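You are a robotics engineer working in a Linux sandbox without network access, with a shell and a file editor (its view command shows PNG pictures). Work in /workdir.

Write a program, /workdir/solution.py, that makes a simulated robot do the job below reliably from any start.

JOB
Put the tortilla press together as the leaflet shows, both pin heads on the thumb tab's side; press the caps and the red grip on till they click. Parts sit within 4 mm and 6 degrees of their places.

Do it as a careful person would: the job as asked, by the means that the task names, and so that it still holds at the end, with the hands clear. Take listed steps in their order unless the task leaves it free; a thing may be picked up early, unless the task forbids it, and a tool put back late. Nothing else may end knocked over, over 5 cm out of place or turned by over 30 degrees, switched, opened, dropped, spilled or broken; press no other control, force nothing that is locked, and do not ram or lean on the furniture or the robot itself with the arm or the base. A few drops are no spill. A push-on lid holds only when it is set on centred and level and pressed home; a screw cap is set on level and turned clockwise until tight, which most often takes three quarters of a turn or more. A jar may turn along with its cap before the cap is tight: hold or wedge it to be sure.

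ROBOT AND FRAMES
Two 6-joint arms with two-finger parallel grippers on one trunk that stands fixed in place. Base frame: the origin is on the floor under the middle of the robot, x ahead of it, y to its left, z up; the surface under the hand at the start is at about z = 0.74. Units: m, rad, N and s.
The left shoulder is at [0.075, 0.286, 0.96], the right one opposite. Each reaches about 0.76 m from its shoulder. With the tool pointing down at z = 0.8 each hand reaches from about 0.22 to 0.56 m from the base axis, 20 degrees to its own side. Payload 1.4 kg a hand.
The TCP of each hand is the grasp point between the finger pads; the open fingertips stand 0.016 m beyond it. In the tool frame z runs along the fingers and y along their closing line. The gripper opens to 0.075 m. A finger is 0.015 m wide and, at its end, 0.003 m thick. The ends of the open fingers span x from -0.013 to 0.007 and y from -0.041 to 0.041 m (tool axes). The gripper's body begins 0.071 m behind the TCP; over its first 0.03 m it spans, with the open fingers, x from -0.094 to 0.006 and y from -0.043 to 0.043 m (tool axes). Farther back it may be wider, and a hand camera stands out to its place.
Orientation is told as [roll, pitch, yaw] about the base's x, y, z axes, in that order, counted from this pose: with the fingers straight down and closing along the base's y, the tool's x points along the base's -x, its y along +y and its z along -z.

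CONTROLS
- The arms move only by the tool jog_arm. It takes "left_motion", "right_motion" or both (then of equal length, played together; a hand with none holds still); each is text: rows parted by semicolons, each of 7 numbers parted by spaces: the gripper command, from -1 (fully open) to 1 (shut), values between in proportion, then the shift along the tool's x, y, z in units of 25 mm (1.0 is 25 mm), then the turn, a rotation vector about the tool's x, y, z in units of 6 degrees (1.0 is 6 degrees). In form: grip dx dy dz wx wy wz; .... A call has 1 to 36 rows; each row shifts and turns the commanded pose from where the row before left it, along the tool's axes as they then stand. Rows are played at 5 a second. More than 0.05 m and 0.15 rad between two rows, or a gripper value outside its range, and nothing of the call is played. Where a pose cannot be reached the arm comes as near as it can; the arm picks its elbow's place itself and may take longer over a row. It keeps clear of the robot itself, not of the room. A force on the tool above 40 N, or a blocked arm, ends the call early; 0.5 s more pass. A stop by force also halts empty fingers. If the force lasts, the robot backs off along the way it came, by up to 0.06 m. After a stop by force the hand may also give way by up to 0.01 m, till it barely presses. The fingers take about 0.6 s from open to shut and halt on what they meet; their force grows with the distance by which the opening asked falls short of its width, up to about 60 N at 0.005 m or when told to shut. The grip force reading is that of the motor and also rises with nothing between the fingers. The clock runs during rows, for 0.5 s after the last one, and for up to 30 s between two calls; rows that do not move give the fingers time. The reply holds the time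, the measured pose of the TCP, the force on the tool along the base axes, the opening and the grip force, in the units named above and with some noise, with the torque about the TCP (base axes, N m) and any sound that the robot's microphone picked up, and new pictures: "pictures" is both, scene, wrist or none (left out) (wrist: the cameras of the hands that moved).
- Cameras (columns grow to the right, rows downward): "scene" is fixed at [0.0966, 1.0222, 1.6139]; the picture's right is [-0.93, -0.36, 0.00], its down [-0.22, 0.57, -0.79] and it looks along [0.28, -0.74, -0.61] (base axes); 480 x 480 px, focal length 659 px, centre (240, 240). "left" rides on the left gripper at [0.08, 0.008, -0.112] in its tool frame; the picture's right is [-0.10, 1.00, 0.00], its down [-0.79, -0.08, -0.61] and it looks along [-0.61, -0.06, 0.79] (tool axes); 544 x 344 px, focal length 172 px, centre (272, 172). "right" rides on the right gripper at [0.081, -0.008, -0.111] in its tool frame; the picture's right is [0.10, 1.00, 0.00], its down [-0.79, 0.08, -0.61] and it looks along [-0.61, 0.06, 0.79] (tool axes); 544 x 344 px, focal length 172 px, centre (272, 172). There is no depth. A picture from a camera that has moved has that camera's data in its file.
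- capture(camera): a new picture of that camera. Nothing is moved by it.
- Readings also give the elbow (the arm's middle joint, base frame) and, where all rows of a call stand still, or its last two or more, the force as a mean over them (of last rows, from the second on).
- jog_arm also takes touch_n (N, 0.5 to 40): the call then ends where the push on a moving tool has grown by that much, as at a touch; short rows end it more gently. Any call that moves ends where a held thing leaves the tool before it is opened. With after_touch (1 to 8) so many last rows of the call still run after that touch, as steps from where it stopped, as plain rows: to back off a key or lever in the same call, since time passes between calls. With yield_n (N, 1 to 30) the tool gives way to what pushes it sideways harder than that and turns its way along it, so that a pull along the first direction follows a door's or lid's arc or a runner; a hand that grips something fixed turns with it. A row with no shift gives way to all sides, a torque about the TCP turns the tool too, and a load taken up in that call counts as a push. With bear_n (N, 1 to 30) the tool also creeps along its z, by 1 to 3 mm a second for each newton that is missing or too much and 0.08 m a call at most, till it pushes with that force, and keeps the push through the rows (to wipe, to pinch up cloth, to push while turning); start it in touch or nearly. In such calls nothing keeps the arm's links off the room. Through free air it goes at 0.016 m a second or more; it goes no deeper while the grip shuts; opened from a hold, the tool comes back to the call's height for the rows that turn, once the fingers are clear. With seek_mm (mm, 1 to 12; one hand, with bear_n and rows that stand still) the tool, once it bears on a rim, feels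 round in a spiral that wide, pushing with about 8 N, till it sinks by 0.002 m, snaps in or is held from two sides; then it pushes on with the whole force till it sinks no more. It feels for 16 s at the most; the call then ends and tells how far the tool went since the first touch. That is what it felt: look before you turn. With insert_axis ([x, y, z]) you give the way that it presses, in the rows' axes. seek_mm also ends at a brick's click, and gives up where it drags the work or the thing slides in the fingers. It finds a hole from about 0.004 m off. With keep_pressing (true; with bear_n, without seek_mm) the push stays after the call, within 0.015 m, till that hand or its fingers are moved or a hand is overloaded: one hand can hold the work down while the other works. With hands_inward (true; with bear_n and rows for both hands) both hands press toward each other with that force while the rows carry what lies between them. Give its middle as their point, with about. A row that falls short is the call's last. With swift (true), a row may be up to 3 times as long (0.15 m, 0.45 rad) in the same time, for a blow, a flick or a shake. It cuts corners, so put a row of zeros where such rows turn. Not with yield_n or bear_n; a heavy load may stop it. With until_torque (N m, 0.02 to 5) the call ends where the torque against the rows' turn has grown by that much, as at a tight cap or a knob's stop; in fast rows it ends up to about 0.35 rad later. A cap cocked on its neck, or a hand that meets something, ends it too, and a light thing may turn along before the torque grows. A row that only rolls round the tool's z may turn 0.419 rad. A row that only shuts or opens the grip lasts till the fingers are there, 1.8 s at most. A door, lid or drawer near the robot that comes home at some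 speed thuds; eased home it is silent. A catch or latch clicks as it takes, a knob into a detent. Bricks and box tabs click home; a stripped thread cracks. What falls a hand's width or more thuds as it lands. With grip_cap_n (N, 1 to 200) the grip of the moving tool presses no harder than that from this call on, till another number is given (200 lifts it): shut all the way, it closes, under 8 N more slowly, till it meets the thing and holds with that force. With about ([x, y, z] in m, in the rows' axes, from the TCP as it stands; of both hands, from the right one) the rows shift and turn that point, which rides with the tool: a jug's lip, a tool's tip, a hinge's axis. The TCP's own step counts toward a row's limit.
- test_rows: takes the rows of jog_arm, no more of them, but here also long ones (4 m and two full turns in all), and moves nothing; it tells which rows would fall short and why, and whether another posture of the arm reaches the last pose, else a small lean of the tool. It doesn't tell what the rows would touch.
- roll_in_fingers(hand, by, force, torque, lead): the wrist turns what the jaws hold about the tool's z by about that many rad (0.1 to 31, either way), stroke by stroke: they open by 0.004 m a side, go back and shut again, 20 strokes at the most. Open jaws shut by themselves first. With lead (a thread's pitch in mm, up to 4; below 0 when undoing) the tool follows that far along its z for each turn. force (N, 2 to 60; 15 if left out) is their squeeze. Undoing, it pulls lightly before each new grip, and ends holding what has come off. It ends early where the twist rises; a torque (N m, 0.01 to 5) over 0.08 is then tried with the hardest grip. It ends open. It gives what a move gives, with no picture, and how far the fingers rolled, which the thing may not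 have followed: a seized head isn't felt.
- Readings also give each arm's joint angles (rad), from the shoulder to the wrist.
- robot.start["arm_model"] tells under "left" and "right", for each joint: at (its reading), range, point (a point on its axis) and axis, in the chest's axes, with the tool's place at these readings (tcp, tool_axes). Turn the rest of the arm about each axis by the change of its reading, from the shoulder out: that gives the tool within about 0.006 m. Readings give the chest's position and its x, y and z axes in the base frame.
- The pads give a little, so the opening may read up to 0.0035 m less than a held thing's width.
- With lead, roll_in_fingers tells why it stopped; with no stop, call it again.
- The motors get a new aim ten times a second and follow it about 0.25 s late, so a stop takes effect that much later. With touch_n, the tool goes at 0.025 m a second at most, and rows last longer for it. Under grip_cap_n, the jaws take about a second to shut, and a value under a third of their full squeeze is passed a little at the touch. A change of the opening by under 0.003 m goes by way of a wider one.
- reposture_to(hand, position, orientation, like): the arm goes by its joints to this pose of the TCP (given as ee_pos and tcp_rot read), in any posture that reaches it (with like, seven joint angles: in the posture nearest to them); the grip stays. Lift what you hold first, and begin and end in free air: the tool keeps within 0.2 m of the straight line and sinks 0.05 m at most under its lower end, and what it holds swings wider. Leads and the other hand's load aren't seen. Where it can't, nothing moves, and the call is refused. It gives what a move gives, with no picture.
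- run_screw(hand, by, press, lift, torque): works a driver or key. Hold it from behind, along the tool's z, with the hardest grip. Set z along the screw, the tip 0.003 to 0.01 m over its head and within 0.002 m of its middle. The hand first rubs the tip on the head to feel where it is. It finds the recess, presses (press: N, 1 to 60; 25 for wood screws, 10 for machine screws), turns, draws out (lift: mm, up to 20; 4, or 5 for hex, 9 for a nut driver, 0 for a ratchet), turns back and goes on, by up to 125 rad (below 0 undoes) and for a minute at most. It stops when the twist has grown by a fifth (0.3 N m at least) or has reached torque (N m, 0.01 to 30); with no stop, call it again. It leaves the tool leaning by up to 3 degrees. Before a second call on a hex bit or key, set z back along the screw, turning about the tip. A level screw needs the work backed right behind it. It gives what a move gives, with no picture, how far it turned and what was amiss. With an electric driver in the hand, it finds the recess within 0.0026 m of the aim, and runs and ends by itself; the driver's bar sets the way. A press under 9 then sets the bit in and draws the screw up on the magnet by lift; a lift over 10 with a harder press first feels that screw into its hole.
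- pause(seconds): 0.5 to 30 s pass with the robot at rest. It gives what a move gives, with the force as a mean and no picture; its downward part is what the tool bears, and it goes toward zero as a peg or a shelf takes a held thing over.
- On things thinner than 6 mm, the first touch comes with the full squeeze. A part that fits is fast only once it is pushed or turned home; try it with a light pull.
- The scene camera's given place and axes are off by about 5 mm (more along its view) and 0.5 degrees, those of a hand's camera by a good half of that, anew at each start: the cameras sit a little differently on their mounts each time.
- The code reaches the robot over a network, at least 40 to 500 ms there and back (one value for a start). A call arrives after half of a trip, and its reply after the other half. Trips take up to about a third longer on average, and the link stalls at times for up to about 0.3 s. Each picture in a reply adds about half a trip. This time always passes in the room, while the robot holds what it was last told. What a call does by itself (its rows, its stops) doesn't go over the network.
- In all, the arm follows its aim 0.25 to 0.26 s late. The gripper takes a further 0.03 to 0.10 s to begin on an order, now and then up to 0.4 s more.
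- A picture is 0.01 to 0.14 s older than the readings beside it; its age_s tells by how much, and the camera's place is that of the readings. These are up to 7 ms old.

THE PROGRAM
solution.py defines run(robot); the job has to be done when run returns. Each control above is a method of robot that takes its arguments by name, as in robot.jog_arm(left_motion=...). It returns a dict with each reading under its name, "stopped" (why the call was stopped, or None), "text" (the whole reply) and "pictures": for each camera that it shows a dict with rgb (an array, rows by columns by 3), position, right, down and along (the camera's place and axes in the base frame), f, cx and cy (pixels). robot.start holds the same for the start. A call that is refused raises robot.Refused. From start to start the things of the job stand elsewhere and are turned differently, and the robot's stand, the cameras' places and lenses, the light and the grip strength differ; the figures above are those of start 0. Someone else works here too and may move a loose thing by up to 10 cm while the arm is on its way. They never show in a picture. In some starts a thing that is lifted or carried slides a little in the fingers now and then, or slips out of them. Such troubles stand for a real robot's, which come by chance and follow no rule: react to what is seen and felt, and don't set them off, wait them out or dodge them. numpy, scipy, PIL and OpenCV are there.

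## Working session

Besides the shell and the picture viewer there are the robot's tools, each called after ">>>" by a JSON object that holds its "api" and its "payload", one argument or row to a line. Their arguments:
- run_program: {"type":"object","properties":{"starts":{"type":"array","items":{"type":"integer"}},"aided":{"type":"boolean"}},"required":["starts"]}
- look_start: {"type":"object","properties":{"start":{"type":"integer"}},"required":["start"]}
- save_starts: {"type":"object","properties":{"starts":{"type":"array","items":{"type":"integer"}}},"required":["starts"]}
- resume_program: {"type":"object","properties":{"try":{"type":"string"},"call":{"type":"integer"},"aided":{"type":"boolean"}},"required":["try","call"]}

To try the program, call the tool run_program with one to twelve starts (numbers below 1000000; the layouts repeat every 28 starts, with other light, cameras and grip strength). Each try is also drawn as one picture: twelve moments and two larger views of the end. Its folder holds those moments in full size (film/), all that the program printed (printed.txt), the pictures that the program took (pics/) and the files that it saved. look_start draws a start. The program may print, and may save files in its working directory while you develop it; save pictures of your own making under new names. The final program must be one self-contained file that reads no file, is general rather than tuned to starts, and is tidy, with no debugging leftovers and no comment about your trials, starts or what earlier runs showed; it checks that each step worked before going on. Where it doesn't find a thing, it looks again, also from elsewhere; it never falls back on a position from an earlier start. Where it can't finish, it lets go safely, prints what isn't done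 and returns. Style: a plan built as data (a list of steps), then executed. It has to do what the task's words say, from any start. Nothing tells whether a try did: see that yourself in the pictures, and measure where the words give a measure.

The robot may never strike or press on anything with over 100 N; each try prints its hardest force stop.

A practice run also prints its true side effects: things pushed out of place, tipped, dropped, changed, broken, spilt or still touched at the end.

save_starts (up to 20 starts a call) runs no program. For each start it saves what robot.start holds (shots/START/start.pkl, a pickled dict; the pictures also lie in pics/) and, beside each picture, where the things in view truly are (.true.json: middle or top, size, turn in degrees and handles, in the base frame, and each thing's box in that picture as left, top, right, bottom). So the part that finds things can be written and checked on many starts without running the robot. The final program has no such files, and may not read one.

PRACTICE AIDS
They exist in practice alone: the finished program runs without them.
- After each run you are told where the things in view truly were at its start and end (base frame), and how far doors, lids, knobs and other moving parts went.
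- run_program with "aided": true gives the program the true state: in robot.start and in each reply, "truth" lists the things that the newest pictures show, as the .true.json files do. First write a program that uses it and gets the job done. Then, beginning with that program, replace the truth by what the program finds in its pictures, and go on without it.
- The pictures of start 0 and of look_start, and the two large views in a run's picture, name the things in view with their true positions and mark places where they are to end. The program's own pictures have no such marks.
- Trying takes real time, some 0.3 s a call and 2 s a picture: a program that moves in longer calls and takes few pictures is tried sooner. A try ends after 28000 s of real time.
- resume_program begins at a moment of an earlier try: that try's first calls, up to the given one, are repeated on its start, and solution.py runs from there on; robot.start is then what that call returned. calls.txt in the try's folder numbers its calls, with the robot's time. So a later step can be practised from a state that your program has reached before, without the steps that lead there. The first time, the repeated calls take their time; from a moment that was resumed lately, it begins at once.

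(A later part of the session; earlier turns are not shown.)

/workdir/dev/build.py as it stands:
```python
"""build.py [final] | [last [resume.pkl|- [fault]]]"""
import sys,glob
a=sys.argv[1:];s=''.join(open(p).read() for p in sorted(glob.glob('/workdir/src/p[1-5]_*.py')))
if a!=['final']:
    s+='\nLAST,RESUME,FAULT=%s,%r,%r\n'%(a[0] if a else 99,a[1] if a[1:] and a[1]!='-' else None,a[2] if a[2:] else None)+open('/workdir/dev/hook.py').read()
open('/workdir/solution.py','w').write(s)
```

```bash
cd /workdir && python3 dev/build.py && OMP_NUM_THREADS=1 python3 dev/mock.py 3 | tail -5
```

```text
The press is put together.
585 calls 6 s
```

>>> {"api": "run_program", "payload": {
  "starts": [2800,2803,2809,2817,2823,2826]
}}

```text
start 2800: the program ran to its end; ended at 920 s after 716 calls; force stops 0; side effects: none; picture: runs/045_start2800/film.png
truly, at the start (base frame, m): press base middle [0.528, -0.013, 0.775], turned -88.0 degrees; press lid middle [0.519, 0.335, 0.769], turned -81.0 degrees; press lever middle [0.529, 0.212, 0.767], turned -81.0 degrees; brass pin middle [0.442, -0.211, 0.757], turned -179.0 degrees; brass pin middle [0.497, -0.21, 0.757], turned -179.0 degrees; lever grip middle [0.604, -0.204, 0.759], turned -179.0 degrees; pin cap middle [0.55, -0.161, 0.757], turned -179.0 degrees; pin cap middle [0.552, -0.221, 0.757], turned -179.0 degrees; lid board middle [0.516, 0.297, 0.748], turned -81.0 degrees; pin board middle [0.517, -0.205, 0.746], turned -89.0 degrees
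truly, at the end (base frame, m): press base middle [0.355, 0.0, 0.775], turned -91.0 degrees; press lid middle [0.369, -0.003, 0.773], turned -91.0 degrees; press lever middle [0.348, 0.001, 0.797], turned -91.0 degrees; brass pin middle [0.451, -0.003, 0.77], turned 178.0 degrees; lever grip middle [0.432, -0.001, 0.795], turned -91.0 degrees; pin cap middle [0.258, 0.043, 0.796], turned 179.0 degrees; pin cap middle [0.453, 0.038, 0.77], turned 178.0 degrees; lid board middle [0.516, 0.297, 0.748], turned -81.0 degrees; pin board middle [0.517, -0.205, 0.746], turned -89.0 degrees
0:7/22s 1:24/56s 2:58/130s 3:110/243s 4:106/387s 5:50/444s 6:152/664s 7:118/899s 8:84/1134s 9:7/1148s The press is put together.

start 2803: the program ran to its end; ended at 1360 s after 731 calls; force stops 0; side effects: none; picture: runs/045_start2803/film.png
truly, at the start (base frame, m): press base middle [0.543, 0.086, 0.775], turned -93.0 degrees; press lid middle [0.528, 0.446, 0.769], turned -84.0 degrees; press lever middle [0.53, 0.324, 0.767], turned -84.0 degrees; brass pin middle [0.45, -0.109, 0.757], turned -180.0 degrees; brass pin middle [0.505, -0.109, 0.757], turned -180.0 degrees; lever grip middle [0.612, -0.105, 0.759], turned -180.0 degrees; pin cap middle [0.559, -0.062, 0.757], turned 180.0 degrees; pin cap middle [0.559, -0.122, 0.757], turned 180.0 degrees; pin board middle [0.525, -0.105, 0.746], turned -90.0 degrees
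truly, at the end (base frame, m): press base middle [0.367, 0.065, 0.775], turned -94.0 degrees; press lid middle [0.381, 0.06, 0.773], turned -94.0 degrees; press lever middle [0.361, 0.066, 0.797], turned -94.0 degrees; brass pin middle [0.463, 0.057, 0.77], turned -4.0 degrees; lever grip middle [0.444, 0.06, 0.795], turned -94.0 degrees; pin cap middle [0.272, 0.111, 0.796], turned -4.0 degrees; pin cap middle [0.466, 0.098, 0.77], turned -4.0 degrees; lid board middle [0.522, 0.408, 0.748], turned -84.0 degrees; pin board middle [0.53, -0.103, 0.746], turned -90.0 degrees
0:7/29s 1:24/69s 2:74/185s 3:121/358s 4:107/570s 5:48/684s 6:123/1019s 7:128/1418s 8:92/1588s 9:7/1595s The press is put together.

start 2809: the program ran to its end; ended at 300 s after 152 calls; force stops 0; side effects: none; picture: runs/045_start2809/film.png
truly, at the start (base frame, m): press base middle [0.525, 0.09, 0.775], turned -88.0 degrees; press lid middle [0.551, 0.382, 0.769], turned -96.0 degrees; press lever middle [0.528, 0.262, 0.767], turned -96.0 degrees; brass pin middle [0.45, -0.159, 0.757], turned -180.0 degrees; brass pin middle [0.505, -0.159, 0.757], turned -180.0 degrees; lever grip middle [0.612, -0.155, 0.759], turned -180.0 degrees; pin cap middle [0.559, -0.112, 0.757], turned 180.0 degrees; pin cap middle [0.559, -0.172, 0.757], turned 180.0 degrees; lid board middle [0.538, 0.346, 0.748], turned -96.0 degrees; pin board middle [0.525, -0.155, 0.746], turned -90.0 degrees
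truly, at the end (base frame, m): press base middle [0.44, 0.041, 0.775], turned -88.0 degrees; press lid middle [0.555, 0.381, 0.769], turned -97.0 degrees; press lever middle [0.528, 0.262, 0.767], turned -96.0 degrees; brass pin middle [0.45, -0.159, 0.757], turned -180.0 degrees; brass pin middle [0.505, -0.159, 0.757], turned -180.0 degrees; lever grip middle [0.612, -0.155, 0.759], turned -180.0 degrees; pin cap middle [0.559, -0.112, 0.757], turned 180.0 degrees; pin cap middle [0.559, -0.172, 0.757], turned 180.0 degrees; lid board middle [0.538, 0.346, 0.748], turned -96.0 degrees; pin board middle [0.525, -0.155, 0.746], turned -90.0 degrees
0:7/29s 1:25/65s lay the lid into the low fork: the lid has slid in the fingers
lay the lid into the low fork: the right hand does not reach there
lay the lid into the low fork: the right hand does not reach there
lay the lid into the low fork: the right hand does not reach there
lay the lid into the low fork: the right hand does not reach there
Not done: lay the lid into the low fork; push the far pin through from the thumb tab's side; press the far cap on; lay the lever into the tall fork; push the near pin through from the thumb tab's side; press the near cap on; press the red grip on; take the hands clear

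start 2817: the program ran to its end; ended at 1075 s after 783 calls; force stops 0; side effects: none; picture: runs/045_start2817/film.png
truly, at the start (base frame, m): press base middle [0.528, 0.101, 0.775], turned -109.0 degrees; press lid middle [0.532, 0.425, 0.769], turned -90.0 degrees; press lever middle [0.522, 0.303, 0.767], turned -90.0 degrees; brass pin middle [0.45, -0.109, 0.757], turned -180.0 degrees; brass pin middle [0.505, -0.109, 0.757], turned -180.0 degrees; lever grip middle [0.612, -0.105, 0.759], turned -180.0 degrees; pin cap middle [0.559, -0.062, 0.757], turned 180.0 degrees; pin cap middle [0.559, -0.122, 0.757], turned 180.0 degrees; lid board middle [0.522, 0.388, 0.748], turned -90.0 degrees; pin board middle [0.525, -0.105, 0.746], turned -90.0 degrees
truly, at the end (base frame, m): press base middle [0.346, 0.057, 0.775], turned -87.0 degrees; press lid middle [0.361, 0.055, 0.773], turned -87.0 degrees; press lever middle [0.339, 0.058, 0.797], turned -87.0 degrees; brass pin middle [0.443, 0.062, 0.77], turned 3.0 degrees; brass pin middle [0.248, 0.052, 0.796], turned -177.0 degrees; lever grip middle [0.423, 0.063, 0.795], turned -87.0 degrees; pin cap middle [0.246, 0.093, 0.796], turned -177.0 degrees; pin cap middle [0.441, 0.103, 0.77], turned -177.0 degrees; lid board middle [0.522, 0.388, 0.748], turned -90.0 degrees; pin board middle [0.528, -0.106, 0.746], turned -90.0 degrees
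0:7/26s 1:21/56s lay the lid into the low fork: the lid's hole is not in line with the fork's
2:27/177s 3:115/309s 4:120/468s 5:53/554s 6:151/803s 7:101/1078s 8:105/1315s 9:7/1327s The press is put together.

start 2823: the program ran to its end; ended at 1138 s after 857 calls; force stops 0; side effects: none; picture: runs/045_start2823/film.png
truly, at the start (base frame, m): press base middle [0.502, -0.068, 0.775], turned -97.0 degrees; press lid middle [0.524, 0.278, 0.769], turned -83.0 degrees; press lever middle [0.529, 0.156, 0.767], turned -83.0 degrees; brass pin middle [0.45, -0.259, 0.757], turned -180.0 degrees; brass pin middle [0.505, -0.259, 0.757], turned -180.0 degrees; lever grip middle [0.612, -0.255, 0.759], turned -180.0 degrees; pin cap middle [0.559, -0.212, 0.757], turned 180.0 degrees; pin cap middle [0.559, -0.272, 0.757], turned 180.0 degrees; lid board middle [0.519, 0.24, 0.748], turned -83.0 degrees; pin board middle [0.525, -0.255, 0.746], turned -90.0 degrees
truly, at the end (base frame, m): press base middle [0.357, -0.032, 0.775], turned -90.0 degrees; press lid middle [0.371, -0.036, 0.773], turned -89.0 degrees; press lever middle [0.35, -0.032, 0.797], turned -90.0 degrees; brass pin middle [0.454, -0.033, 0.77], turned -179.0 degrees; brass pin middle [0.259, -0.033, 0.796], turned -180.0 degrees; lever grip middle [0.434, -0.032, 0.795], turned -90.0 degrees; pin cap middle [0.259, 0.008, 0.796], turned -180.0 degrees; pin cap middle [0.453, 0.008, 0.77], turned -179.0 degrees; pin board middle [0.524, -0.255, 0.746], turned -90.0 degrees; lid board middle [0.519, 0.24, 0.748], turned -83.0 degrees
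0:7/24s 1:24/57s lay the lid into the low fork: the lid has slid in the fingers
lay the lid into the low fork: the lid has slid in the fingers
lay the lid into the low fork: the lid's knuckle rests on the fork
2:78/354s 3:112/464s 4:112/678s 5:52/765s 6:111/982s 7:112/1262s 8:94/1453s 9:7/1460s The press is put together.

start 2826: the program ran to its end; ended at 881 s after 660 calls; force stops 0; side effects: none; picture: runs/045_start2826/film.png
truly, at the start (base frame, m): press base middle [0.535, -0.006, 0.775], turned -78.0 degrees; press lid middle [0.54, 0.319, 0.769], turned -88.0 degrees; press lever middle [0.533, 0.196, 0.767], turned -88.0 degrees; brass pin middle [0.45, -0.209, 0.757], turned -180.0 degrees; brass pin middle [0.505, -0.209, 0.757], turned -180.0 degrees; lever grip middle [0.612, -0.205, 0.759], turned -180.0 degrees; pin cap middle [0.559, -0.162, 0.757], turned 180.0 degrees; pin cap middle [0.559, -0.222, 0.757], turned 180.0 degrees; lid board middle [0.531, 0.281, 0.748], turned -88.0 degrees; pin board middle [0.525, -0.205, 0.746], turned -90.0 degrees
truly, at the end (base frame, m): press base middle [0.36, -0.002, 0.775], turned -90.0 degrees; press lid middle [0.374, -0.006, 0.773], turned -90.0 degrees; press lever middle [0.353, -0.002, 0.797], turned -90.0 degrees; brass pin middle [0.456, -0.003, 0.77], turned 180.0 degrees; brass pin middle [0.262, -0.002, 0.796], turned 0.0 degrees; lever grip middle [0.437, -0.003, 0.795], turned -90.0 degrees; pin cap middle [0.263, 0.039, 0.796], turned 0.0 degrees; pin cap middle [0.457, 0.038, 0.77], turned 180.0 degrees; lid board middle [0.531, 0.281, 0.748], turned -88.0 degrees; pin board middle [0.524, -0.205, 0.746], turned -90.0 degrees
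0:7/22s 1:28/59s 2:61/130s 3:104/247s 4:113/394s 5:54/457s 6:104/630s 7:106/853s 8:76/1068s 9:7/1081s The press is put together.
```

```bash
cd /workdir && sed -n 1,140p runs/045_start2809/dev.txt | cut -c1-220
```

```text
===== 0 find the parts
1 repo r p[ 456.9 -217.4  961.4] gap 74.8 F[-6.1, 0.5, -2.8]
2 jog_ r p[ 457.4 -216.1  961.8] gap 74.8 F[-6.2, -0.3, -2.4]
3 repo l p[452.3 216.6 961.2] gap 75.0 F[-4.5, 1.2, -2.2]
4 jog_ l p[454.1 217.5 962.1] gap 75.0 F[-6.8, 1.7, -2.2]
   5 find l8.5/4.4 base True [517.8  83.3 740. ] [ 0.   0.  -2.9] x6
   5 find l1.1/0.4 lid True [556.1 377.7 755.6] [  0.1  -0.  -11.4] x11
   5 find l0.2/0.0 lever True [445.3 271.5 766.9] [  0.    0.  -11.3] x16
   6 find r0.0/0.0 far pin True [ 503.  -208.8  756.7] [-0.   0.  -0.5] x22
   6 find r0.2/0.0 near pin True [ 448.3 -205.5  756.7] [-0.  -0.   0.2] x27
   6 find r0.2/0.0 far cap True [ 559.3 -185.4  757. ] [-0.  -0.   0.3] x32
   6 find r0.1/0.0 near cap True [ 560.7 -125.   757. ] [ 0.   0.  -1.5] x37
   6 find r1.1/0.1 grip True [ 612.3 -196.5  759. ] [-0.   0.  -1.7] x42
7 jog_ l p[455.3 217.7 962.5] gap 75.0 F[-5.9, 0.0, -1.8]
== saved 1 call 7
===== 1 draw the base within reach
> drag base
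8 jog_ r p[ 294.7 -431.9  931.7] gap 74.8 F[3.4, -1.6, 0.7]
9 repo r p[ 296.9 -431.3  931.5] gap 74.8 F[-0.2, -0.7, 1.3]
10 jog_ r p[ 297.2 -431.3  931.5] gap 74.8 F[-0.8, -0.5, 0.3]
> grasp base
11 jog_ l p[422.9  90.4 873.4] gap 75.0 F[0.1, -0.2, 1.7]
12 jog_ l p[423.1  90.3 873.2] gap 75.0 F[0.9, 0.2, 1.7]
   13 look l2.7/0.2 base 0.71 [535.  87. 740.] [-0.   0.   0.3] x2
> steer left 3.5
14 jog_ l p[429.3  94.8 838.5] gap 75.0 F[0.8, -0.1, 1.5]
   15 look l1.2/0.1 base 0.73 [535.1  86.7 740. ] [-0.   0.   0.2] x1
< steer 0.5
> steer left 3
16 jog_ l p[428.4  94.4 802.2] gap 75.0 F[0.1, -0.5, 2.0]
   17 look l0.8/0.1 base 0.80 [535.2  86.7 740. ] [-0.   0.   0.2] x1
   trim 3 calls 3.3 -> 0.5 [-3.0, 1.8, -1.4]
   21 look l0.3/0.1 base 0.81 [535.2  86.7 740. ] [-0.   0.   0.2] x1
< steer 0.4
22 jog_ l p[427.8  91.4 804.3] gap 61.6 F[-0.6, 2.2, 0.5]
23 jog_ l p[428.2  92.7 804.1] gap 61.6 F[-1.6, 0.8, 0.3]
   24 look l0.0/0.0 base 0.79 H[-87.5   0.2  76.7] [-180.    -8.   179.9] x1
25 jog_ l p[262.2  56.2 804.3] gap 61.6 F[8.1, -2.1, 0.5]
26 jog_ l p[248.7  56.6 804.2] gap 61.6 F[7.1, -2.1, -0.1]
27 jog_ l p[247.5  57.2 804.5] gap 61.6 F[1.4, 3.0, 0.4]
> put_back left
> release base
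28 jog_ l p[250.9  56.  804.4] gap 62.0 F[0.5, -0.4, -0.4]
29 jog_ l p[250.6  55.7 804.4] gap 75.0 F[1.0, 0.5, 0.4]
> withdraw left
30 jog_ l p[250.4  57.3 879.8] gap 75.0 F[-0.5, 1.7, -2.2]
   31 look l1.3/0.2 base 0.74 [354.1  47.2 740. ] [-0. -0. -0.] x2
32 jog_ l p[250.   57.8 880.1] gap 75.0 F[-0.3, 1.3, -2.4]
== saved 2 call 32
===== 2 lay the lid into the low fork
> grasp lid
33 jog_ l p[548.7 385.  847.1] gap 75.0 F[1.0, 0.6, 2.0]
34 jog_ l p[549.2 385.1 846.9] gap 36.0 F[-0.1, 0.7, 1.5]
   35 look l3.7/1.4 lid 0.68 [549.7 383.3 755.7] [ 0.  -0.  -8.1] x2
> steer left 3.5
36 jog_ l p[545.7 376.8 802.5] gap 36.0 F[0.2, 0.7, 2.5]
   37 look l1.6/0.4 lid 0.69 [550.1 383.4 755.7] [ 0.1 -0.2 -7.9] x1
   trim 2 calls 4.2 -> 0.6 [-1.9, -0.8, 1.3]
   40 look l0.2/0.2 lid 0.65 [550.2 383.5 755.8] [ 0.2 -0.2 -7.9] x1
< steer 0.7
> steer left 1.7
41 jog_ l p[543.1 382.5 776.7] gap 36.0 F[0.0, -0.2, 1.7]
   42 look l0.3/0.1 lid 0.72 [550.2 383.6 755.8] [ 0.2 -0.1 -7.9] x1
   trim 2 calls 2.7 -> 1.5 [-2.0, -0.7, -0.7]
   45 look l1.1/0.1 lid 0.72 [550.2 383.6 755.8] [ 0.2 -0.1 -7.9] x1
< steer 1.7
46 jog_ l p[544.7 382.1 780. ] gap 15.7 F[-2.0, -0.7, 0.3]
47 jog_ l p[544.8 381.1 779.9] gap 15.7 F[1.2, 0.1, 0.4]
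48 jog_ l p[545.2 381.6 780.4] gap 15.7 F[-2.9, -0.5, -4.6]
49 jog_ l p[541.1 381.3 832.6] gap 15.7 F[-0.5, -0.4, -8.0]
   50 look l0.0/0.0 lid 0.63 H[15.9  0.  24.4] [ 179.8  -20.5 -179.9] x2
51 jog_ r p[ 298.5 -430.   930.2] gap 0.0 F[-1.5, -0.1, -0.9]
52 jog_ r p[490.4 -88.2 815. ] gap 0.0 F[-0.8, -0.7, 2.6]
   53 look r9.9/0.9 base 0.79 [433.7  41.  740.1] [-0.  0.  1.] x3
> enter_fork lid
54 jog_ l p[426.8  45.4 858.1] gap 15.7 F[1.7, -0.6, -3.0]
   56 look l5.8/0.7 r6.7/1.2 lid 0.67/0.69 ~[-19.2   0.5  72.3] [-0.8 -0.3  0.9] H[15.9  0.1 24.5] [ 179.8  -20.5 -179.8] | base 0.79/0.89 [444.3  39.7 740.1] [0.  0.  0.2] x2
> steer left 1.7
57 jog_ l p[435.4  49.1 830.8] gap 15.8 F[0.2, -0.2, 4.0]
   59 look l1.7/0.3 r0.9/0.3 lid 0.71/0.70 ~[-15.9  -3.   34.5] [-9.2  7.7 -1.5] H[17.5  0.1 22.9] [ 179.8  -26.1 -179.8] | base 0.79/0.89 [445.1  39.2 740. ] [0.  0.  0.6] x2
   trim 7 calls 13.1 -> 7.2 [0.3, 1.7, -7.9]
   68 look l1.2/0.4 r0.4/0.3 lid 0.70/0.65 ~[ -6.6 -10.8  31.3] [-9.9  6.7 -2.2] H[19.4  0.1 20.8] [ 179.8  -33.5 -179.7] | base 0.60/0.88 [445.6  39.1 740. ] [-0.  -0.   0.8] x2
   trim 7 calls 10.6 -> 1.3 [-0.7, 0.2, -9.2]
   77 look l0.8/0.2 r0.7/0.3 lid 0.72/0.64 ~[-4.2 -0.4 30.2] [-9.7  3.7  0.1] H[20.2  0.1 19.6] [ 179.7  -37.3 -179.7] | base 0.58/0.84 [445.7  38.1 740.2] [0.  0.1 0.3] x3
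!! 77 lay the lid into the low fork: the lid has slid in the fingers
> recover
> withdraw left
78 jog_ l p[440.3  49.4 872.6] gap 15.7 F[-0.4, -0.2, -8.6]
> withdraw right
79 jog_ r p[489.6 -88.8 878.1] gap 0.0 F[-1.2, 0.0, -3.2]
> put_back left
80 jog_ r p[ 301.4 -429.8  937.4] gap 0.0 F[3.2, -1.4, 1.0]
81 repo r p[ 300.8 -428.9  936. ] gap 0.0 F[1.1, -0.3, 2.3]
82 jog_ r p[ 301.  -429.1  935.6] gap 0.0 F[0.6, -0.6, 2.6]
83 jog_ l p[546.3 385.8 807.8] gap 15.7 F[-1.0, -0.2, -2.1]
84 jog_ l p[547.  383.7 775.8] gap 15.7 F[0.2, 0.2, -1.5]
   trim 0 calls 3.0 -> 3.0 [0.2, 0.2, -1.5]
> release lid
85 jog_ l p[546.9 381.2 775.6] gap 15.7 F[0.8, -0.2, 0.2]
86 jog_ l p[546.5 382.3 775.4] gap 34.7 F[1.3, 0.1, -0.1]
> withdraw left
87 jog_ l p[547.2 381.3 869.2] gap 34.7 F[-1.0, -0.2, -2.4]
===== 2 lay the lid into the low fork
> grasp lid
88 jog_ l p[548.6 379.6 849.8] gap 34.7 F[1.7, -0.3, 1.4]
89 jog_ l p[549.4 379.6 849.7] gap 35.9 F[-0.1, 0.9, 2.4]
   90 look l2.9/1.0 lid 0.79 [551.6 384.3 757.2] [-0.1  1.  -8.2] x1
> steer left 3.5
91 jog_ l p[549.2 380.3 803.4] gap 35.9 F[-0.8, 0.7, 1.5]
   92 look l1.7/0.6 lid 0.67 [551.8 383.9 756.8] [ 0.2  0.7 -8. ] x2
< steer 1.2
> steer left 1.7
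93 jog_ l p[552.5 380.8 780.8] gap 35.9 F[1.6, 0.5, 1.7]
   94 look l0.5/0.4 lid 0.65 [551.7 383.8 756.4] [ 0.3  0.5 -7.8] x1
   trim 5 calls 2.7 -> 1.6 [1.0, 0.8, -1.7]
   100 look l0.6/0.1 lid 0.66 [551.7 383.7 756.2] [ 0.3  0.4 -7.8] x1
   trim 5 calls 2.1 -> 1.7 [2.5, 0.3, -0.6]
   106 look l0.6/0.1 lid 0.66 [551.7 383.7 756.2] [ 0.3  0.4 -7.8] x1
< steer 2.0
107 jog_ l p[551.6 383.1 780.2] gap 15.8 F[1.7, -0.1, 0.5]
108 jog_ l p[552.2 380.7 780.3] gap 15.8 F[-0.2, -0.4, 0.6]
109 jog_ l p[552.7 382.  780.6] gap 15.8 F[-0.2, 0.3, -4.3]
110 jog_ l p[548.9 380.1 832.7] gap 15.8 F[-0.5, 1.0, -8.4]
   111 look l0.0/0.0 lid 0.66 H[18.7 -0.1 23.5] [ 179.9  -20.4 -179.5] x1
112 jog_ r p[ 299.4 -428.1  932.9] gap 0.0 F[-0.6, 0.5, 1.1]
!! 112 lay the lid into the low fork: the right hand does not reach there
> recover
> withdraw left
113 jog_ l p[548.  381.1 875. ] gap 15.8 F[-0.9, -0.2, -7.5]
> withdraw right
114 jog_ r p[ 299.3 -428.1  932.9] gap 0.0 F[-1.2, -0.5, 0.9]
===== 2 lay the lid into the low fork
115 jog_ r p[ 299.2 -428.4  932.6] gap 0.0 F[-0.4, 0.1, 0.8]
!! 115 lay the lid into the low fork: the right hand does not reach there
> recover
> withdraw left
116 jog_ l p[547.9 381.3 876.3] gap 15.8 F[-0.4, 0.1, -7.5]
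> withdraw right
117 jog_ r p[ 299.2 -428.4  932.5] gap 0.0 F[-0.3, 0.4, 0.9]
> put_back left
```

View /workdir/runs/045_start2809/film.png

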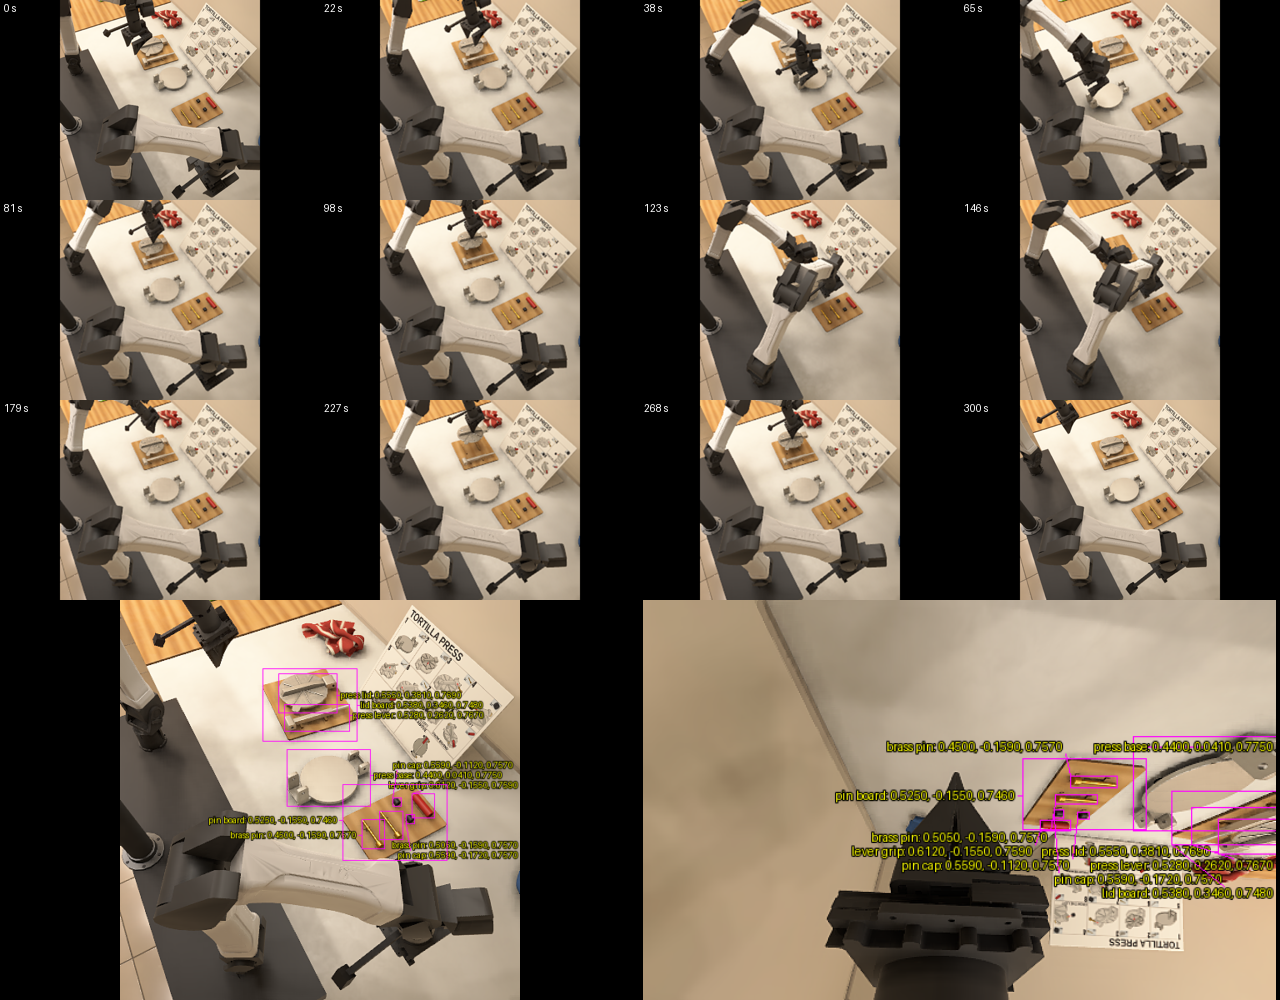

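```bash
cd /workdir && cat dev/ln.sh dev/log.sh; grep -n '!!\|=====' runs/045_start2823/dev.txt | head -12; awk '/===== 2/{f=1} /===== 3/{f=0} f' runs/045_start2823/dev.txt | grep -v '^[0-9]* jog_\|^<' | cut -c1-200
```

```text
#!/bin/bash
# ln.sh run from_line to_line [j]
sed -n "$2,$3p" /workdir/runs/$1/dev.txt | { if [ -z "$4" ]; then grep -v '^[0-9]* jog_.*\]$'; else cat; fi; } | sed 's/ \+/ /g;s/\[ /[/g;s/ \]/]/g;s/ look / /;s/-0\.\([] ]\)/0\1/g;s/\([0-9]\)\.\([] ]\)/\1\2/g' | { if [ -z "$FULL" ]; then sed 's/| base \([0-9./-]*\) \[\([^ ]* [^ ]*\) [^]]*\] \[[^ ]* [^ ]* \([^]]*\)\]/| B \1 \2 \3/'; else cat; fi; } | cut -c1-230
#!/bin/bash
# log.sh run from_step to_step [j]  (j keeps jog lines)
awk -v a="===== $2 " -v b="===== $3 " 'index($0,b)==1{p=0} index($0,a)==1{p=1} p' /workdir/runs/$1/dev.txt | { if [ -z "$4" ]; then grep -v '^[0-9]* jog_.*\]$'; else cat; fi; } | sed 's/ \+/ /g;s/\[ /[/g;s/ \]/]/g;s/ look / /;s/-0\.\([] ]\)/0\1/g;s/\([0-9]\)\.\([] ]\)/\1\2/g' | { if [ -z "$FULL" ]; then sed 's/| base \([0-9./]*\) \[\([^ ]* [^ ]*\) [^]]*\] \[[^ ]* [^ ]* \([^]]*\)\]/| B \1 \2 \3/'; else cat; fi; } | cut -c1-230
1:===== 0 find the parts
17:===== 1 draw the base within reach
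52:===== 2 lay the lid into the low fork
83:!! 70 lay the lid into the low fork: the lid has slid in the fingers
101:===== 2 lay the lid into the low fork
130:!! 111 lay the lid into the low fork: the lid has slid in the fingers
148:===== 2 lay the lid into the low fork
190:!! 167 lay the lid into the low fork: the lid's knuckle rests on the fork
208:===== 2 lay the lid into the low fork
270:===== 3 push the far pin through from the thumb tab's side
371:===== 4 press the far cap on
509:===== 5 lay the lever into the tall fork
===== 2 lay the lid into the low fork
> grasp lid
   34 look l3.1/0.8 lid 0.68 [518.7 281.3 755.6] [0.  0.  6.9] x2
> steer left 3.5
   36 look l1.5/0.5 lid 0.71 [518.7 281.4 755.8] [0.  0.1 6.8] x1
> steer left 1.7
   38 look l0.5/0.5 lid 0.65 [518.5 281.3 755.6] [ 0.1 -0.   6.9] x2
   43 look l0.0/0.0 lid 0.63 H[15.5 -0.1 25.1] [ 180.   -14.6 -180. ] x1
   46 look r2.7/0.5 base 0.88 [356.7 -25.8 740. ] [ 0.   0.  -1.2] x1
> enter_fork lid
   49 look l8.4/0.4 r5.2/0.2 lid 0.64/0.81 ~[-14.6  -0.3  69.1] [-0.3  0.5 -0.6] H[14.8 -0.  24.6] [ 180.   -15.4 -179.9] | base 0.72/0.89 [360.7 -27.8 740. ] [ 0.   0.  -0.8] x2
> steer left 1.7
   52 look l1.0/0.4 r0.4/0.2 lid 0.68/0.71 ~[-16.1   4.3  43.3] [-9.   4.4 -1.7] H[16.5 -0.1 24.2] [ 180.   -17.4 -180. ] | base 0.82/0.87 [360.2 -28.8 740. ] [ 0.   0.  -0.5] x2
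   trim 7 calls 16.6 -> 14.9 [0.6, 1.3, 11.8]
   61 look l1.2/0.2 r0.8/0.1 lid 0.74/0.79 ~[-15.4   5.2  29.2] [-7.8  9.1 -1. ] H[18.7 -0.1 22.3] [-180.   -24.5  180. ] | base 0.80/0.89 [360.1 -29.3 740. ] [ 0.   0.  -0.7] x2
   trim 7 calls 16.3 -> 12.8 [-1.1, 1.5, 13.4]
   70 look l0.3/0.4 r0.2/0.2 lid 0.72/0.79 ~[-14.5   4.7  28.8] [-7.8  8.8 -0.8] H[20.6 -0.  19.8] [-179.9  -32.1  179.9] | base 0.78/0.83 [360.5 -28.8 740. ] [ 0.  0. -1.] x2
!! 70 lay the lid into the low fork: the lid has slid in the fingers
> recover
> withdraw left
> withdraw right
> put_back left
74 repo r p[ 301.4 -432.5  934.2] gap 0.0 F[2.0, 1.1, 1.8]
   trim 1 calls 3.2 -> 3.0 [1.8, -0.9, 2.4]
> release lid
> withdraw left
===== 2 lay the lid into the low fork
> grasp lid
   84 look l1.0/0.4 lid 0.76 [519.5 281.5 756.8] [-0.   0.3  7.3] x1
> steer left 3.5
   86 look l1.7/0.4 lid 0.72 [519.5 281.4 756.4] [-0.2  0.7  7.2] x1
> steer left 1.7
   88 look l0.9/0.7 lid 0.64 [519.5 281.1 756.1] [-0.1  0.4  7.3] x2
   93 look l0.0/0.0 lid 0.67 H[12.8 -0.1 25.1] [-179.8  -15.1 -179.6] x1
   96 look r2.8/0.1 base 0.88 [359.4 -29.1 740. ] [-0.   0.  -1.1] x1
> enter_fork lid
   99 look l5.2/0.3 r1.7/0.4 lid 0.69/0.77 ~[-8.  -3.  72.3] [-0.3 -0.6  0. ] H[12.8 -0.2 25.2] [-179.8  -14.9 -179.6] | base 0.71/0.87 [361.2 -29.4 740. ] [-0.   0.  -1.3] x2
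> steer left 1.7
   102 look l1.6/0.2 r0.7/0.2 lid 0.68/0.79 ~[-12.6   2.3  38.5] [-9.4  6.2 -1.7] H[14.1 -0.2 24.3] [-179.8  -19.6 -179.5] | base 0.81/0.88 [360.9 -30.5 740. ] [-0.   0.  -0.9] x2
   trim 7 calls 11.4 -> 10.1 [0.5, 1.5, 9.2]
   111 look l1.1/0.5 r0.6/0.2 lid 0.70/0.75 ~[-13.7   0.5  18.8] [-8.5 12.  -1.9] H[18.2 -0.2 21.8] [-179.8  -30.7 -179.6] | base 0.82/0.84 [360.5 -30.  740. ] [-0.  0. -1.] x2
!! 111 lay the lid into the low fork: the lid has slid in the fingers
> recover
> withdraw left
> withdraw right
> put_back left
115 repo r p[ 301.3 -431.8  934.9] gap 0.0 F[1.3, -0.4, 1.7]
   trim 0 calls 2.4 -> 2.4 [-0.7, -1.3, -1.8]
> release lid
> withdraw left
===== 2 lay the lid into the low fork
> grasp lid
   124 look l1.8/0.4 lid 0.70 [521.2 281.4 756.3] [0.2 0.4 7.5] x1
> steer left 3.5
   126 look l2.2/0.5 lid 0.73 [521.8 281.5 755.8] [-0.5  1.   7.3] x2
   trim 2 calls 5.5 -> 2.1 [-8.3, 0.9, 0.2]
   129 look l1.0/0.2 lid 0.69 [521.7 281.2 755.3] [-0.6  0.9  7.5] x2
> steer left 1.7
   131 look l1.6/0.6 lid 0.64 [521.5 280.8 755.3] [-0.3  0.6  7.7] x2
   trim 1 calls 1.7 -> 0.5 [4.6, -0.5, -0.6]
   133 look l0.8/0.4 lid 0.63 [521.2 280.4 755.4] [-0.1  0.4  7.9] x1
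   138 look l0.0/0.0 lid 0.70 H[14.9 -0.4 25.2] [ 179.9  -14.9 -179.8] x1
   141 look r2.5/0.3 base 0.89 [359.6 -29.4 739.9] [-0.   0.  -0.9] x1
> enter_fork lid
   144 look l3.7/0.3 r1.8/0.5 lid 0.69/0.89 ~[-6.9 -2.8 72.1] [-0.6 -0.6 -0.7] H[14.8 -0.4 25.3] [ 179.9  -14.6 -179.7] | base 0.66/0.88 [360.9 -29.4 740. ] [-0.   0.  -0.5] x2
> steer left 1.7
   147 look l1.3/0.4 r0.4/0.0 lid 0.62/0.70 ~[-5.6 -1.6 43.8] [-9.8  3.  -1.1] H[15.4 -0.4 24.4] [-180.   -17.1 -179.7] | base 0.61/0.86 [360.9 -29.8 740. ] [-0.   0.  -0.3] x2
   trim 4 calls 8.2 -> 1.3 [0.4, 0.8, -5.6]
   153 look l1.0/0.4 r0.3/0.2 lid 0.66/0.72 ~[-3.5 -1.6 35.3] [-9.6 -0.2  0.3] H[15.5 -0.4 24.4] [-179.9  -17.2 -179.7] | base 0.71/0.89 [361.  -29.7 740. ] [-0.   0.  -0.4] x1
   trim 3 calls 2.1 -> 1.0 [-3.0, 2.9, -5.7]
   158 look l0.7/0.2 r0.2/0.0 lid 0.66/0.74 ~[-3.  -3.7 35.1] [-9.8 -0.1 -0.4] H[15.5 -0.4 24.4] [-179.9  -17.2 -179.6] | base 0.71/0.88 [361.  -29.7 740. ] [-0.   0.  -0.4] x1
   161 look l1.0/0.4 r0.7/0.1 lid 0.67/0.75 ~[-2.4 -6.6 21.6] [-10.7   0.2  -0. ] H[15.5 -0.4 24.4] [-179.8  -17.2 -179.6] | base 0.68/0.81 [361.  -29.7 740. ] [-0.   0.  -0.4] x1
   164 look l1.2/0.2 r0.2/0.1 lid 0.67/0.74 ~[-1.3 -2.4 20.9] [-10.6  -0.3  -0.6] H[15.5 -0.3 24.4] [-179.8  -17.2 -179.6] | base 0.68/0.84 [361.  -29.7 740. ] [-0.   0.  -0.4] x1
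   167 look l1.5/0.3 r0.5/0.2 lid 0.69/0.73 ~[ 0.7 -1.9 23.9] [-1.6 -1.7  0.7] H[15.5 -0.4 24.4] [-179.8  -17.1 -179.6] | base 0.76/0.80 [360.9 -30.  740. ] [-0.   0.1 -0.4] x1
!! 167 lay the lid into the low fork: the lid's knuckle rests on the fork
> recover
> withdraw left
> withdraw right
> put_back left
171 repo r p[ 302.2 -431.1  933.9] gap 0.0 F[1.0, -0.5, 2.1]
   trim 2 calls 5.2 -> 3.0 [5.8, -0.1, 6.6]
> release lid
> withdraw left
===== 2 lay the lid into the low fork
> grasp lid
   182 look l2.2/0.9 lid 0.75 [522.  281.9 755.3] [-0.8  0.4  8.6] x1
> steer left 3.5
   184 look l2.2/0.4 lid 0.71 [522.1 281.7 754.7] [-1.   0.5  8.6] x2
> steer left 1.7
   186 look l1.0/0.8 lid 0.66 [521.7 281.2 754.5] [-0.6  0.   8.9] x2
   trim 2 calls 2.3 -> 1.3 [5.6, -1.0, 0.0]
   189 look l0.9/0.2 lid 0.63 [521.6 281.  754.4] [-0.5 -0.1  9. ] x1
   194 look l0.0/0.0 lid 0.64 H[14.3 -0.1 24.9] [-179.9  -15.7 -179.7] x1
   197 look r2.5/0.3 base 0.87 [360.2 -30.  740. ] [-0.   0.  -0.5] x1
> enter_fork lid
   200 look l2.8/0.4 r1.0/0.3 lid 0.66/0.82 ~[-6.4 -3.  73. ] [-0.5 -0.7 -0.2] H[14.3 -0.1 25. ] [-179.9  -15.6 -179.6] | base 0.76/0.88 [361.3 -30.2 740. ] [-0.   0.1 -0.2] x2
> steer left 1.7
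   203 look l1.5/0.3 r0.5/0.1 lid 0.69/0.72 ~[-4.  -2.7 44.1] [-10.5   2.4  -1.1] H[15.1 -0.2 24.5] [-179.9  -18.3 -179.6] | base 0.60/0.86 [361.7 -30.1 740. ] [-0.   0.1 -0.2] x3
   trim 5 calls 7.9 -> 0.8 [3.5, -2.7, -6.8]
   210 look l0.7/0.1 r0.7/0.1 lid 0.69/0.72 ~[-3.8 -3.2 35.1] [-9.8 -0.   0.1] H[15.1 -0.2 24.5] [-179.9  -18.3 -179.6] | base 0.69/0.88 [361.7 -30.1 740. ] [-0.   0.1 -0.2] x1
   213 look l0.6/0.3 r0.6/0.1 lid 0.68/0.75 ~[-2.8 -5.4 29.5] [-10.3  -0.2  -0.1] H[15.2 -0.2 24.5] [-179.9  -18.3 -179.5] | base 0.68/0.84 [361.7 -30.1 740. ] [-0.   0.1 -0.2] x1
   216 look l0.6/0.2 r0.1/0.1 lid 0.68/0.75 ~[-3.7  1.1 20. ] [-10.2  -0.3  -0.3] H[15.2 -0.2 24.5] [-179.9  -18.3 -179.5] | base 0.70/0.83 [361.7 -30.1 740. ] [-0.   0.1 -0.2] x1
   219 look l1.7/0.2 r0.7/0.2 lid 0.67/0.72 ~[-3.5 -0.2  9.3] [-1.  -0.2  0. ] H[15.2 -0.2 24.5] [-179.9  -18.3 -179.5] | base 0.88/0.80 [361.7 -30.6 740. ] [-0.   0.1 -0.2] x1
> line_up lid
   222 look l0.4/0.2 r0.4/0.2 lid 0.69/0.66 ~[-3.2 -0.6  0.8] [-0.  -0.2  0.2] H[15.2 -0.2 24.5] [-179.9  -18.3 -179.5] | base 0.90/0.80 [361.7 -30.7 740. ] [-0.   0.1 -0.2] x2
   226 look l0.9/0.1 r0.3/0.2 lid 0.70/0.64 ~[-3.2 -0.5  0.7] [ 0.  -0.2  0.2] H[15.2 -0.2 24.5] [-179.8  -18.3 -179.5] | base 0.91/0.82 [361.7 -30.7 740. ] [-0.   0.1 -0.2] x1
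   trim 3 calls 3.2 -> 1.3 [-5.9, 5.5, -3.1]
   231 look l0.9/0.2 r0.1/0.1 lid 0.69/0.63 ~[-1.5 -0.3  0.4] [ 0.   0.  -0.3] H[15.2 -0.2 24.5] [-179.8  -18.3 -179.5] | base 0.89/0.83 [361.7 -30.7 740. ] [-0.   0.1 -0.2] x1
   trim 3 calls 1.5 -> 0.3 [-0.8, 0.4, -4.1]
   236 look l0.9/0.2 r0.3/0.1 lid 0.69/0.59 ~[ 0.9 -0.4  0.9] [ 0.2 -0.1 -0.1] H[15.2 -0.2 24.5] [-179.8  -18.3 -179.5] | base 0.80/0.88 [361.7 -30.7 740. ] [-0.   0.1 -0.2] x2
   trim 3 calls 0.9 -> 0.5 [0.1, 0.1, -2.4]
   241 look l0.9/0.1 r0.1/0.1 lid 0.70/0.61 ~[ 1.  -0.4  1.1] [ 0.1 -0.2  0.1] H[15.3 -0.2 24.5] [-179.8  -18.3 -179.5] | base 0.78/0.89 [361.7 -30.7 740. ] [-0.   0.1 -0.1] x1
   trim 3 calls 1.0 -> 1.0 [3.5, -1.5, -3.7]
   246 look l0.3/0.1 r0.3/0.0 lid 0.70/0.56 ~[ 0.8 -0.2  1.2] [ 0.2 -0.3  0.2] H[15.3 -0.2 24.5] [-179.8  -18.3 -179.5] | base 0.78/0.89 [361.7 -30.7 740. ] [-0.   0.1 -0.2] x3
   trim 3 calls 0.8 -> 0.5 [3.6, -4.2, -3.1]
   251 look l0.6/0.1 r0.4/0.2 lid 0.69/0.59 ~[ 0.  -0.2  0.9] [ 0.2 -0.3  0.1] H[15.3 -0.2 24.5] [-179.8  -18.3 -179.5] | base 0.68/0.84 [361.7 -30.7 740. ] [-0.   0.1 -0.1] x2
> release lid base
> withdraw left
   256 look l2.2/0.7 r0.5/0.2 lid 0.72/0.68 ~[-1.7 -0.9  0.6] [ 0.2 -0.2  0.1] | base 0.82/0.87 [361.8 -30.8 740. ] [-0.1  0.1 -0.2] x1
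== saved 3 call 257
```

```bash
cd /workdir && sed -n 95,276p src/p1_shapes.py
```

```text
def adjoint(T):
    A = np.zeros((6, 6))
    A[:3, :3] = A[3:, 3:] = T[:3, :3]
    A[:3, 3:] = np.cross(T[:3, 3], T[:3, :3].T).T
    return A


def between(A, B, t):
    return A @ twist(t * twist_of(inv(A) @ B))


def heading(T):
    return np.arctan2(T[1, 0], T[0, 0])


def norm(v):
    return np.linalg.norm(v, axis=-1)


FINGERS_DOWN = spin(y=np.pi)


def tool_turn(roll, pitch, yaw):
    return spin(z=yaw) @ spin(y=pitch) @ spin(x=roll) @ FINGERS_DOWN


def mm(x=0.0, y=0.0, z=0.0):
    return shift(x * MM, y * MM, z * MM)


def degrees(x=0.0, y=0.0, z=0.0):
    return spin(x * DEG, y * DEG, z * DEG)


def tool_at(x, y, z, roll=0.0, pitch=0.0, yaw=0.0):
    """A pose of the tool, in mm and degrees."""
    return mm(x, y, z) @ tool_turn(roll * DEG, pitch * DEG, yaw * DEG)


def levelled(T):
    return shift(*T[:3, 3]) @ spin(z=heading(T))


# ---------------------------------------------------------------- shapes (in mm)

def circle(radius, n, centre=(0, 0)):
    a = np.arange(n) * 2 * np.pi / n
    return np.c_[np.cos(a), np.sin(a)] * radius + centre


def oblong(u0, u1, v0, v1, rounding=0):
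    """A rectangle whose corners, counted from (u1, v1) anticlockwise, may be rounded."""
    outline = []
    corners = ((u1, v1, 1, 1), (u0, v1, -1, 1), (u0, v0, -1, -1), (u1, v0, 1, -1))
    for k, ((u, v, su, sv), r) in enumerate(zip(corners, np.broadcast_to(rounding, 4))):
        a = (k + np.linspace(0, 1, 5 if r else 1)) * np.pi / 2
        outline.append(np.c_[u + r * (np.cos(a) - su), v + r * (np.sin(a) - sv)])
    return np.vstack(outline)


def lift_out(axis, outline, level):
    order = {"x": [2, 0, 1], "y": [0, 2, 1], "z": [0, 1, 2]}[axis]
    return np.c_[outline, np.full(len(outline), float(level))][:, order]


def prism(axis, outline, low, high, yaw=0, sharp=(True, True)):
    """A convex outline drawn out along an axis: its edges and its bounding planes.

    An edge is (start, end, normal of one face, normal of the other, whether it shows as a crease).
    """
    outline = np.asarray(outline, float)
    R = turn([0, 0, yaw * DEG])
    run = np.roll(outline, -1, 0) - outline
    N = lift_out(axis, np.c_[run[:, 1], -run[:, 0]] / norm(run)[:, None], 0) @ R.T
    along = lift_out(axis, [[0, 0]], 1)[0] @ R.T
    A, B = (lift_out(axis, outline, level) @ R.T * MM for level in (low, high))
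    edges = []
    for i in range(len(outline)):
        edges += [(A[i - 1], A[i], N[i - 1], -along, sharp[0]), (B[i - 1], B[i], N[i - 1], along, sharp[1]),
                  (A[i], B[i], N[i - 1], N[i], N[i - 1] @ N[i] < 0.8)]
    return edges, [np.r_[np.c_[N, (N * A).sum(1)], [[*along, high * MM], [*-along, -low * MM]]]]


def mouth(radius, centre, y, facing):
    """The rim of a bore along y."""
    P = lift_out("y", circle(radius, 16, centre), y) * MM
    normal = np.array([0.0, facing, 0.0])
    return [(P[i - 1], P[i], normal, normal, True) for i in range(16)], []


def hidden_by(solids, eye, points):
    rays, hidden = points - eye, np.zeros(len(points), bool)
    for s in solids:
        rate = rays @ s[:, :3].T
        t = (s[:, 3] - 0.2 * MM - s[:, :3] @ eye) / np.where(np.abs(rate) < 1e-12, 1e-12, rate)
        hidden |= np.where(rate < 0, t, 0).max(1).clip(0) < np.where(rate >= 0, t, 1).min(1).clip(max=1)
    return hidden


class Shape:
    """Points along the edges of a thing, its solids, the match that proves it, and where its colour must show."""

    def __init__(self, pieces, step, sure, colour=None, probes=()):
        a, b, n1, n2, crease = map(np.array, zip(*[e for edges, _ in pieces for e in edges]))
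        self.solids = [s for _, solids in pieces for s in solids]
        length = norm(b - a)
        count = np.maximum(1, np.round(length / (step * MM))).astype(int)
        i = np.repeat(np.arange(len(a)), count)
        t = np.concatenate([(np.arange(c) + 0.5) / c for c in count])
        self.points, self.spans = a[i] + (b - a)[i] * t[:, None], ((b - a) / count[:, None])[i]
        self.n1, self.n2, self.crease = n1[i], n2[i], crease[i]
        self.sure, self.colour, self.probes = sure, colour, np.array(probes, float) * MM
        self.middle, self.length = self.points.mean(0), np.ptp(self.points, axis=0).max()

    def edges_facing(self, eye):
        view = eye - self.points
        view /= norm(view)[:, None]
        f1, f2 = (view * self.n1).sum(1), (view * self.n2).sum(1)
        return np.flatnonzero(((f1 > 0) != (f2 > 0)) | (self.crease & (f1 > 0.08) & (f2 > 0.08)))


# The base's frame lies on the table under the plate's middle; x runs to the lid's hinge, y to the caps.
EAR_IN, EAR_OUT = 21.2, 30.7
HINGE, PIVOT = (97.6, 30.0), (-97.1, 56.4)


def base_shape():
    pieces = [prism("z", circle(80, 96), 10.6, 19.5), prism("z", oblong(-113.1, 114.5, -EAR_OUT, EAR_OUT), 8.4, 16.3),
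              prism("z", oblong(110.8, 114.5, -EAR_IN, EAR_IN), 16.3, 27.3)]
    for low, high in ((-EAR_OUT, -EAR_IN), (EAR_IN, EAR_OUT)):
        for x0, x1, top, hole in ((-113.1, -81.2, 71.2, PIVOT), (82, 114.5, 44.7, HINGE)):
            pieces += [prism("y", oblong(x0, x1, 16.3, top, [6.6, 6.6, 0, 0]), low, high),
                       mouth(4.5, hole, low, -1), mouth(4.5, hole, high, 1)]
    return Shape(pieces, 2, 0.6)


def lid_shape():
    knuckle = np.r_[oblong(77, 108.8, 0, 21.4, 5.5)[:9], [(72.5, 7), (72.5, 0.6)], oblong(77, 108.8, 0, 21.4, 5.5)[15:]]
    pieces = [prism("z", circle(80, 96), 0.6, 7.3), prism("y", knuckle, -20.3, 20.3),
              prism("y", [(77, 7.3), (77, 15.5), (41.8, 24.7), (-64.2, 24.7), (-74.2, 7.3)], -7.3, 7.3),
              prism("z", oblong(79, 99.8, -11, 11, [6, 0, 0, 6]), 2.5, 7.3, yaw=-125)]
    pieces += [prism("z", oblong(12, 72.5, -1.5, 1.5), 7.3, 8.5, yaw=a, sharp=(False, False))
               for a in (-135, -90, -45, 45, 90, 135)]
    return Shape(pieces + [mouth(4.4, (97.2, 9.9), s * 20.3, s) for s in (-1, 1)], 2, 0.58)


def lever_shape():
    pieces = [prism("y", oblong(-12, 12, -11, 11, 5.5), -20.3, 20.3), prism("x", oblong(-7.5, 7.5, -10.1, 5.2), 12, 140.2),
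              prism("x", circle(5.4, 24, (0, -1.2)), 140.2, 194.4)]
    return Shape(pieces + [mouth(4.3, (0, 0), s * 20.3, s) for s in (-1, 1)], 1.5, 0.63)


# The small parts lie along y: a pin from its head, a cap and the grip from their open ends.
SHAPES = {
    "base": base_shape(), "lid": lid_shape(), "lever": lever_shape(),
    "pin": Shape([prism("y", circle(8.9, 24), 0, 12), prism("y", circle(3.9, 16), 12, 85.6, sharp=(True, False))],
                 1, 0.5, "brass", [(x, y, 0) for x in (-6, 6) for y in (3, 9)] + [(0, y, 0) for y in range(17, 85, 11)]),
    "cap": Shape([prism("y", circle(8.8, 24), 0, 15, sharp=(False, False))],
                 1, 0.76, "black", [(x, y, 0) for x in (-4, 4) for y in (4, 12)]),
    "grip": Shape([prism("y", circle(10.8, 24), 0, 67, sharp=(True, False)), mouth(6.3, (0, 0), 0, -1)],
                  1, 0.65, "red", [(x, y, 0) for x in (-5, 5) for y in (6, 25, 45, 62)]),
}

# A finger in the tool's frame, as (x, distance from its inner face, z).
FINGER_BACK = [(5, 3.9, 14), (5, 4.7, 10), (5, 6.6, 0), (5, 8.6, -10), (5, 12.7, -20), (5, 17, -30), (5, 21, -40), (5, 24.5, -50)]
FINGER_FRONT = [(-3, 0, 14), (-8.5, 0, 8), (-14, 0, 2), (-18.5, 0, -4.6), (-27, 0, -17.6), (-35, 0, -29.7)]


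def finger_points(points, side, gap):
    return np.array(points, float) * [MM, side * MM, MM] + [0, side * gap / 2, 0]


def hand_solids(gap):
    """Convex solids that cover the gripper, with a little to spare."""
    tip = [(7, -3.5, 17), (-5, -3.5, 16), (7, 5, 17), (-5, 5, 16)]
    knee = [(8, -3.5, -10), (-24, -3.5, -10), (8, 10, -10), (-24, 4, -10)]
    root = [(8, -3.5, -72), (-62, -3.5, -72), (8, 33, -72), (8, 28, -52), (-62, 8, -72)]
    hulls = [finger_points(part, side, gap) for side in (-1, 1) for part in (tip + knee, knee + root)]
    for x0, x1, y, z0, z1 in ((-94, 8, 44, -105, -64), (-76, -12, 32, -200, -105)):
        hulls.append(np.array([(x, s * y, z) for x in (x0, x1) for s in (-1, 1) for z in (z0, z1)]) * MM)
    return [ConvexHull(points).equations * [1, 1, 1, -1] for points in hulls]
```

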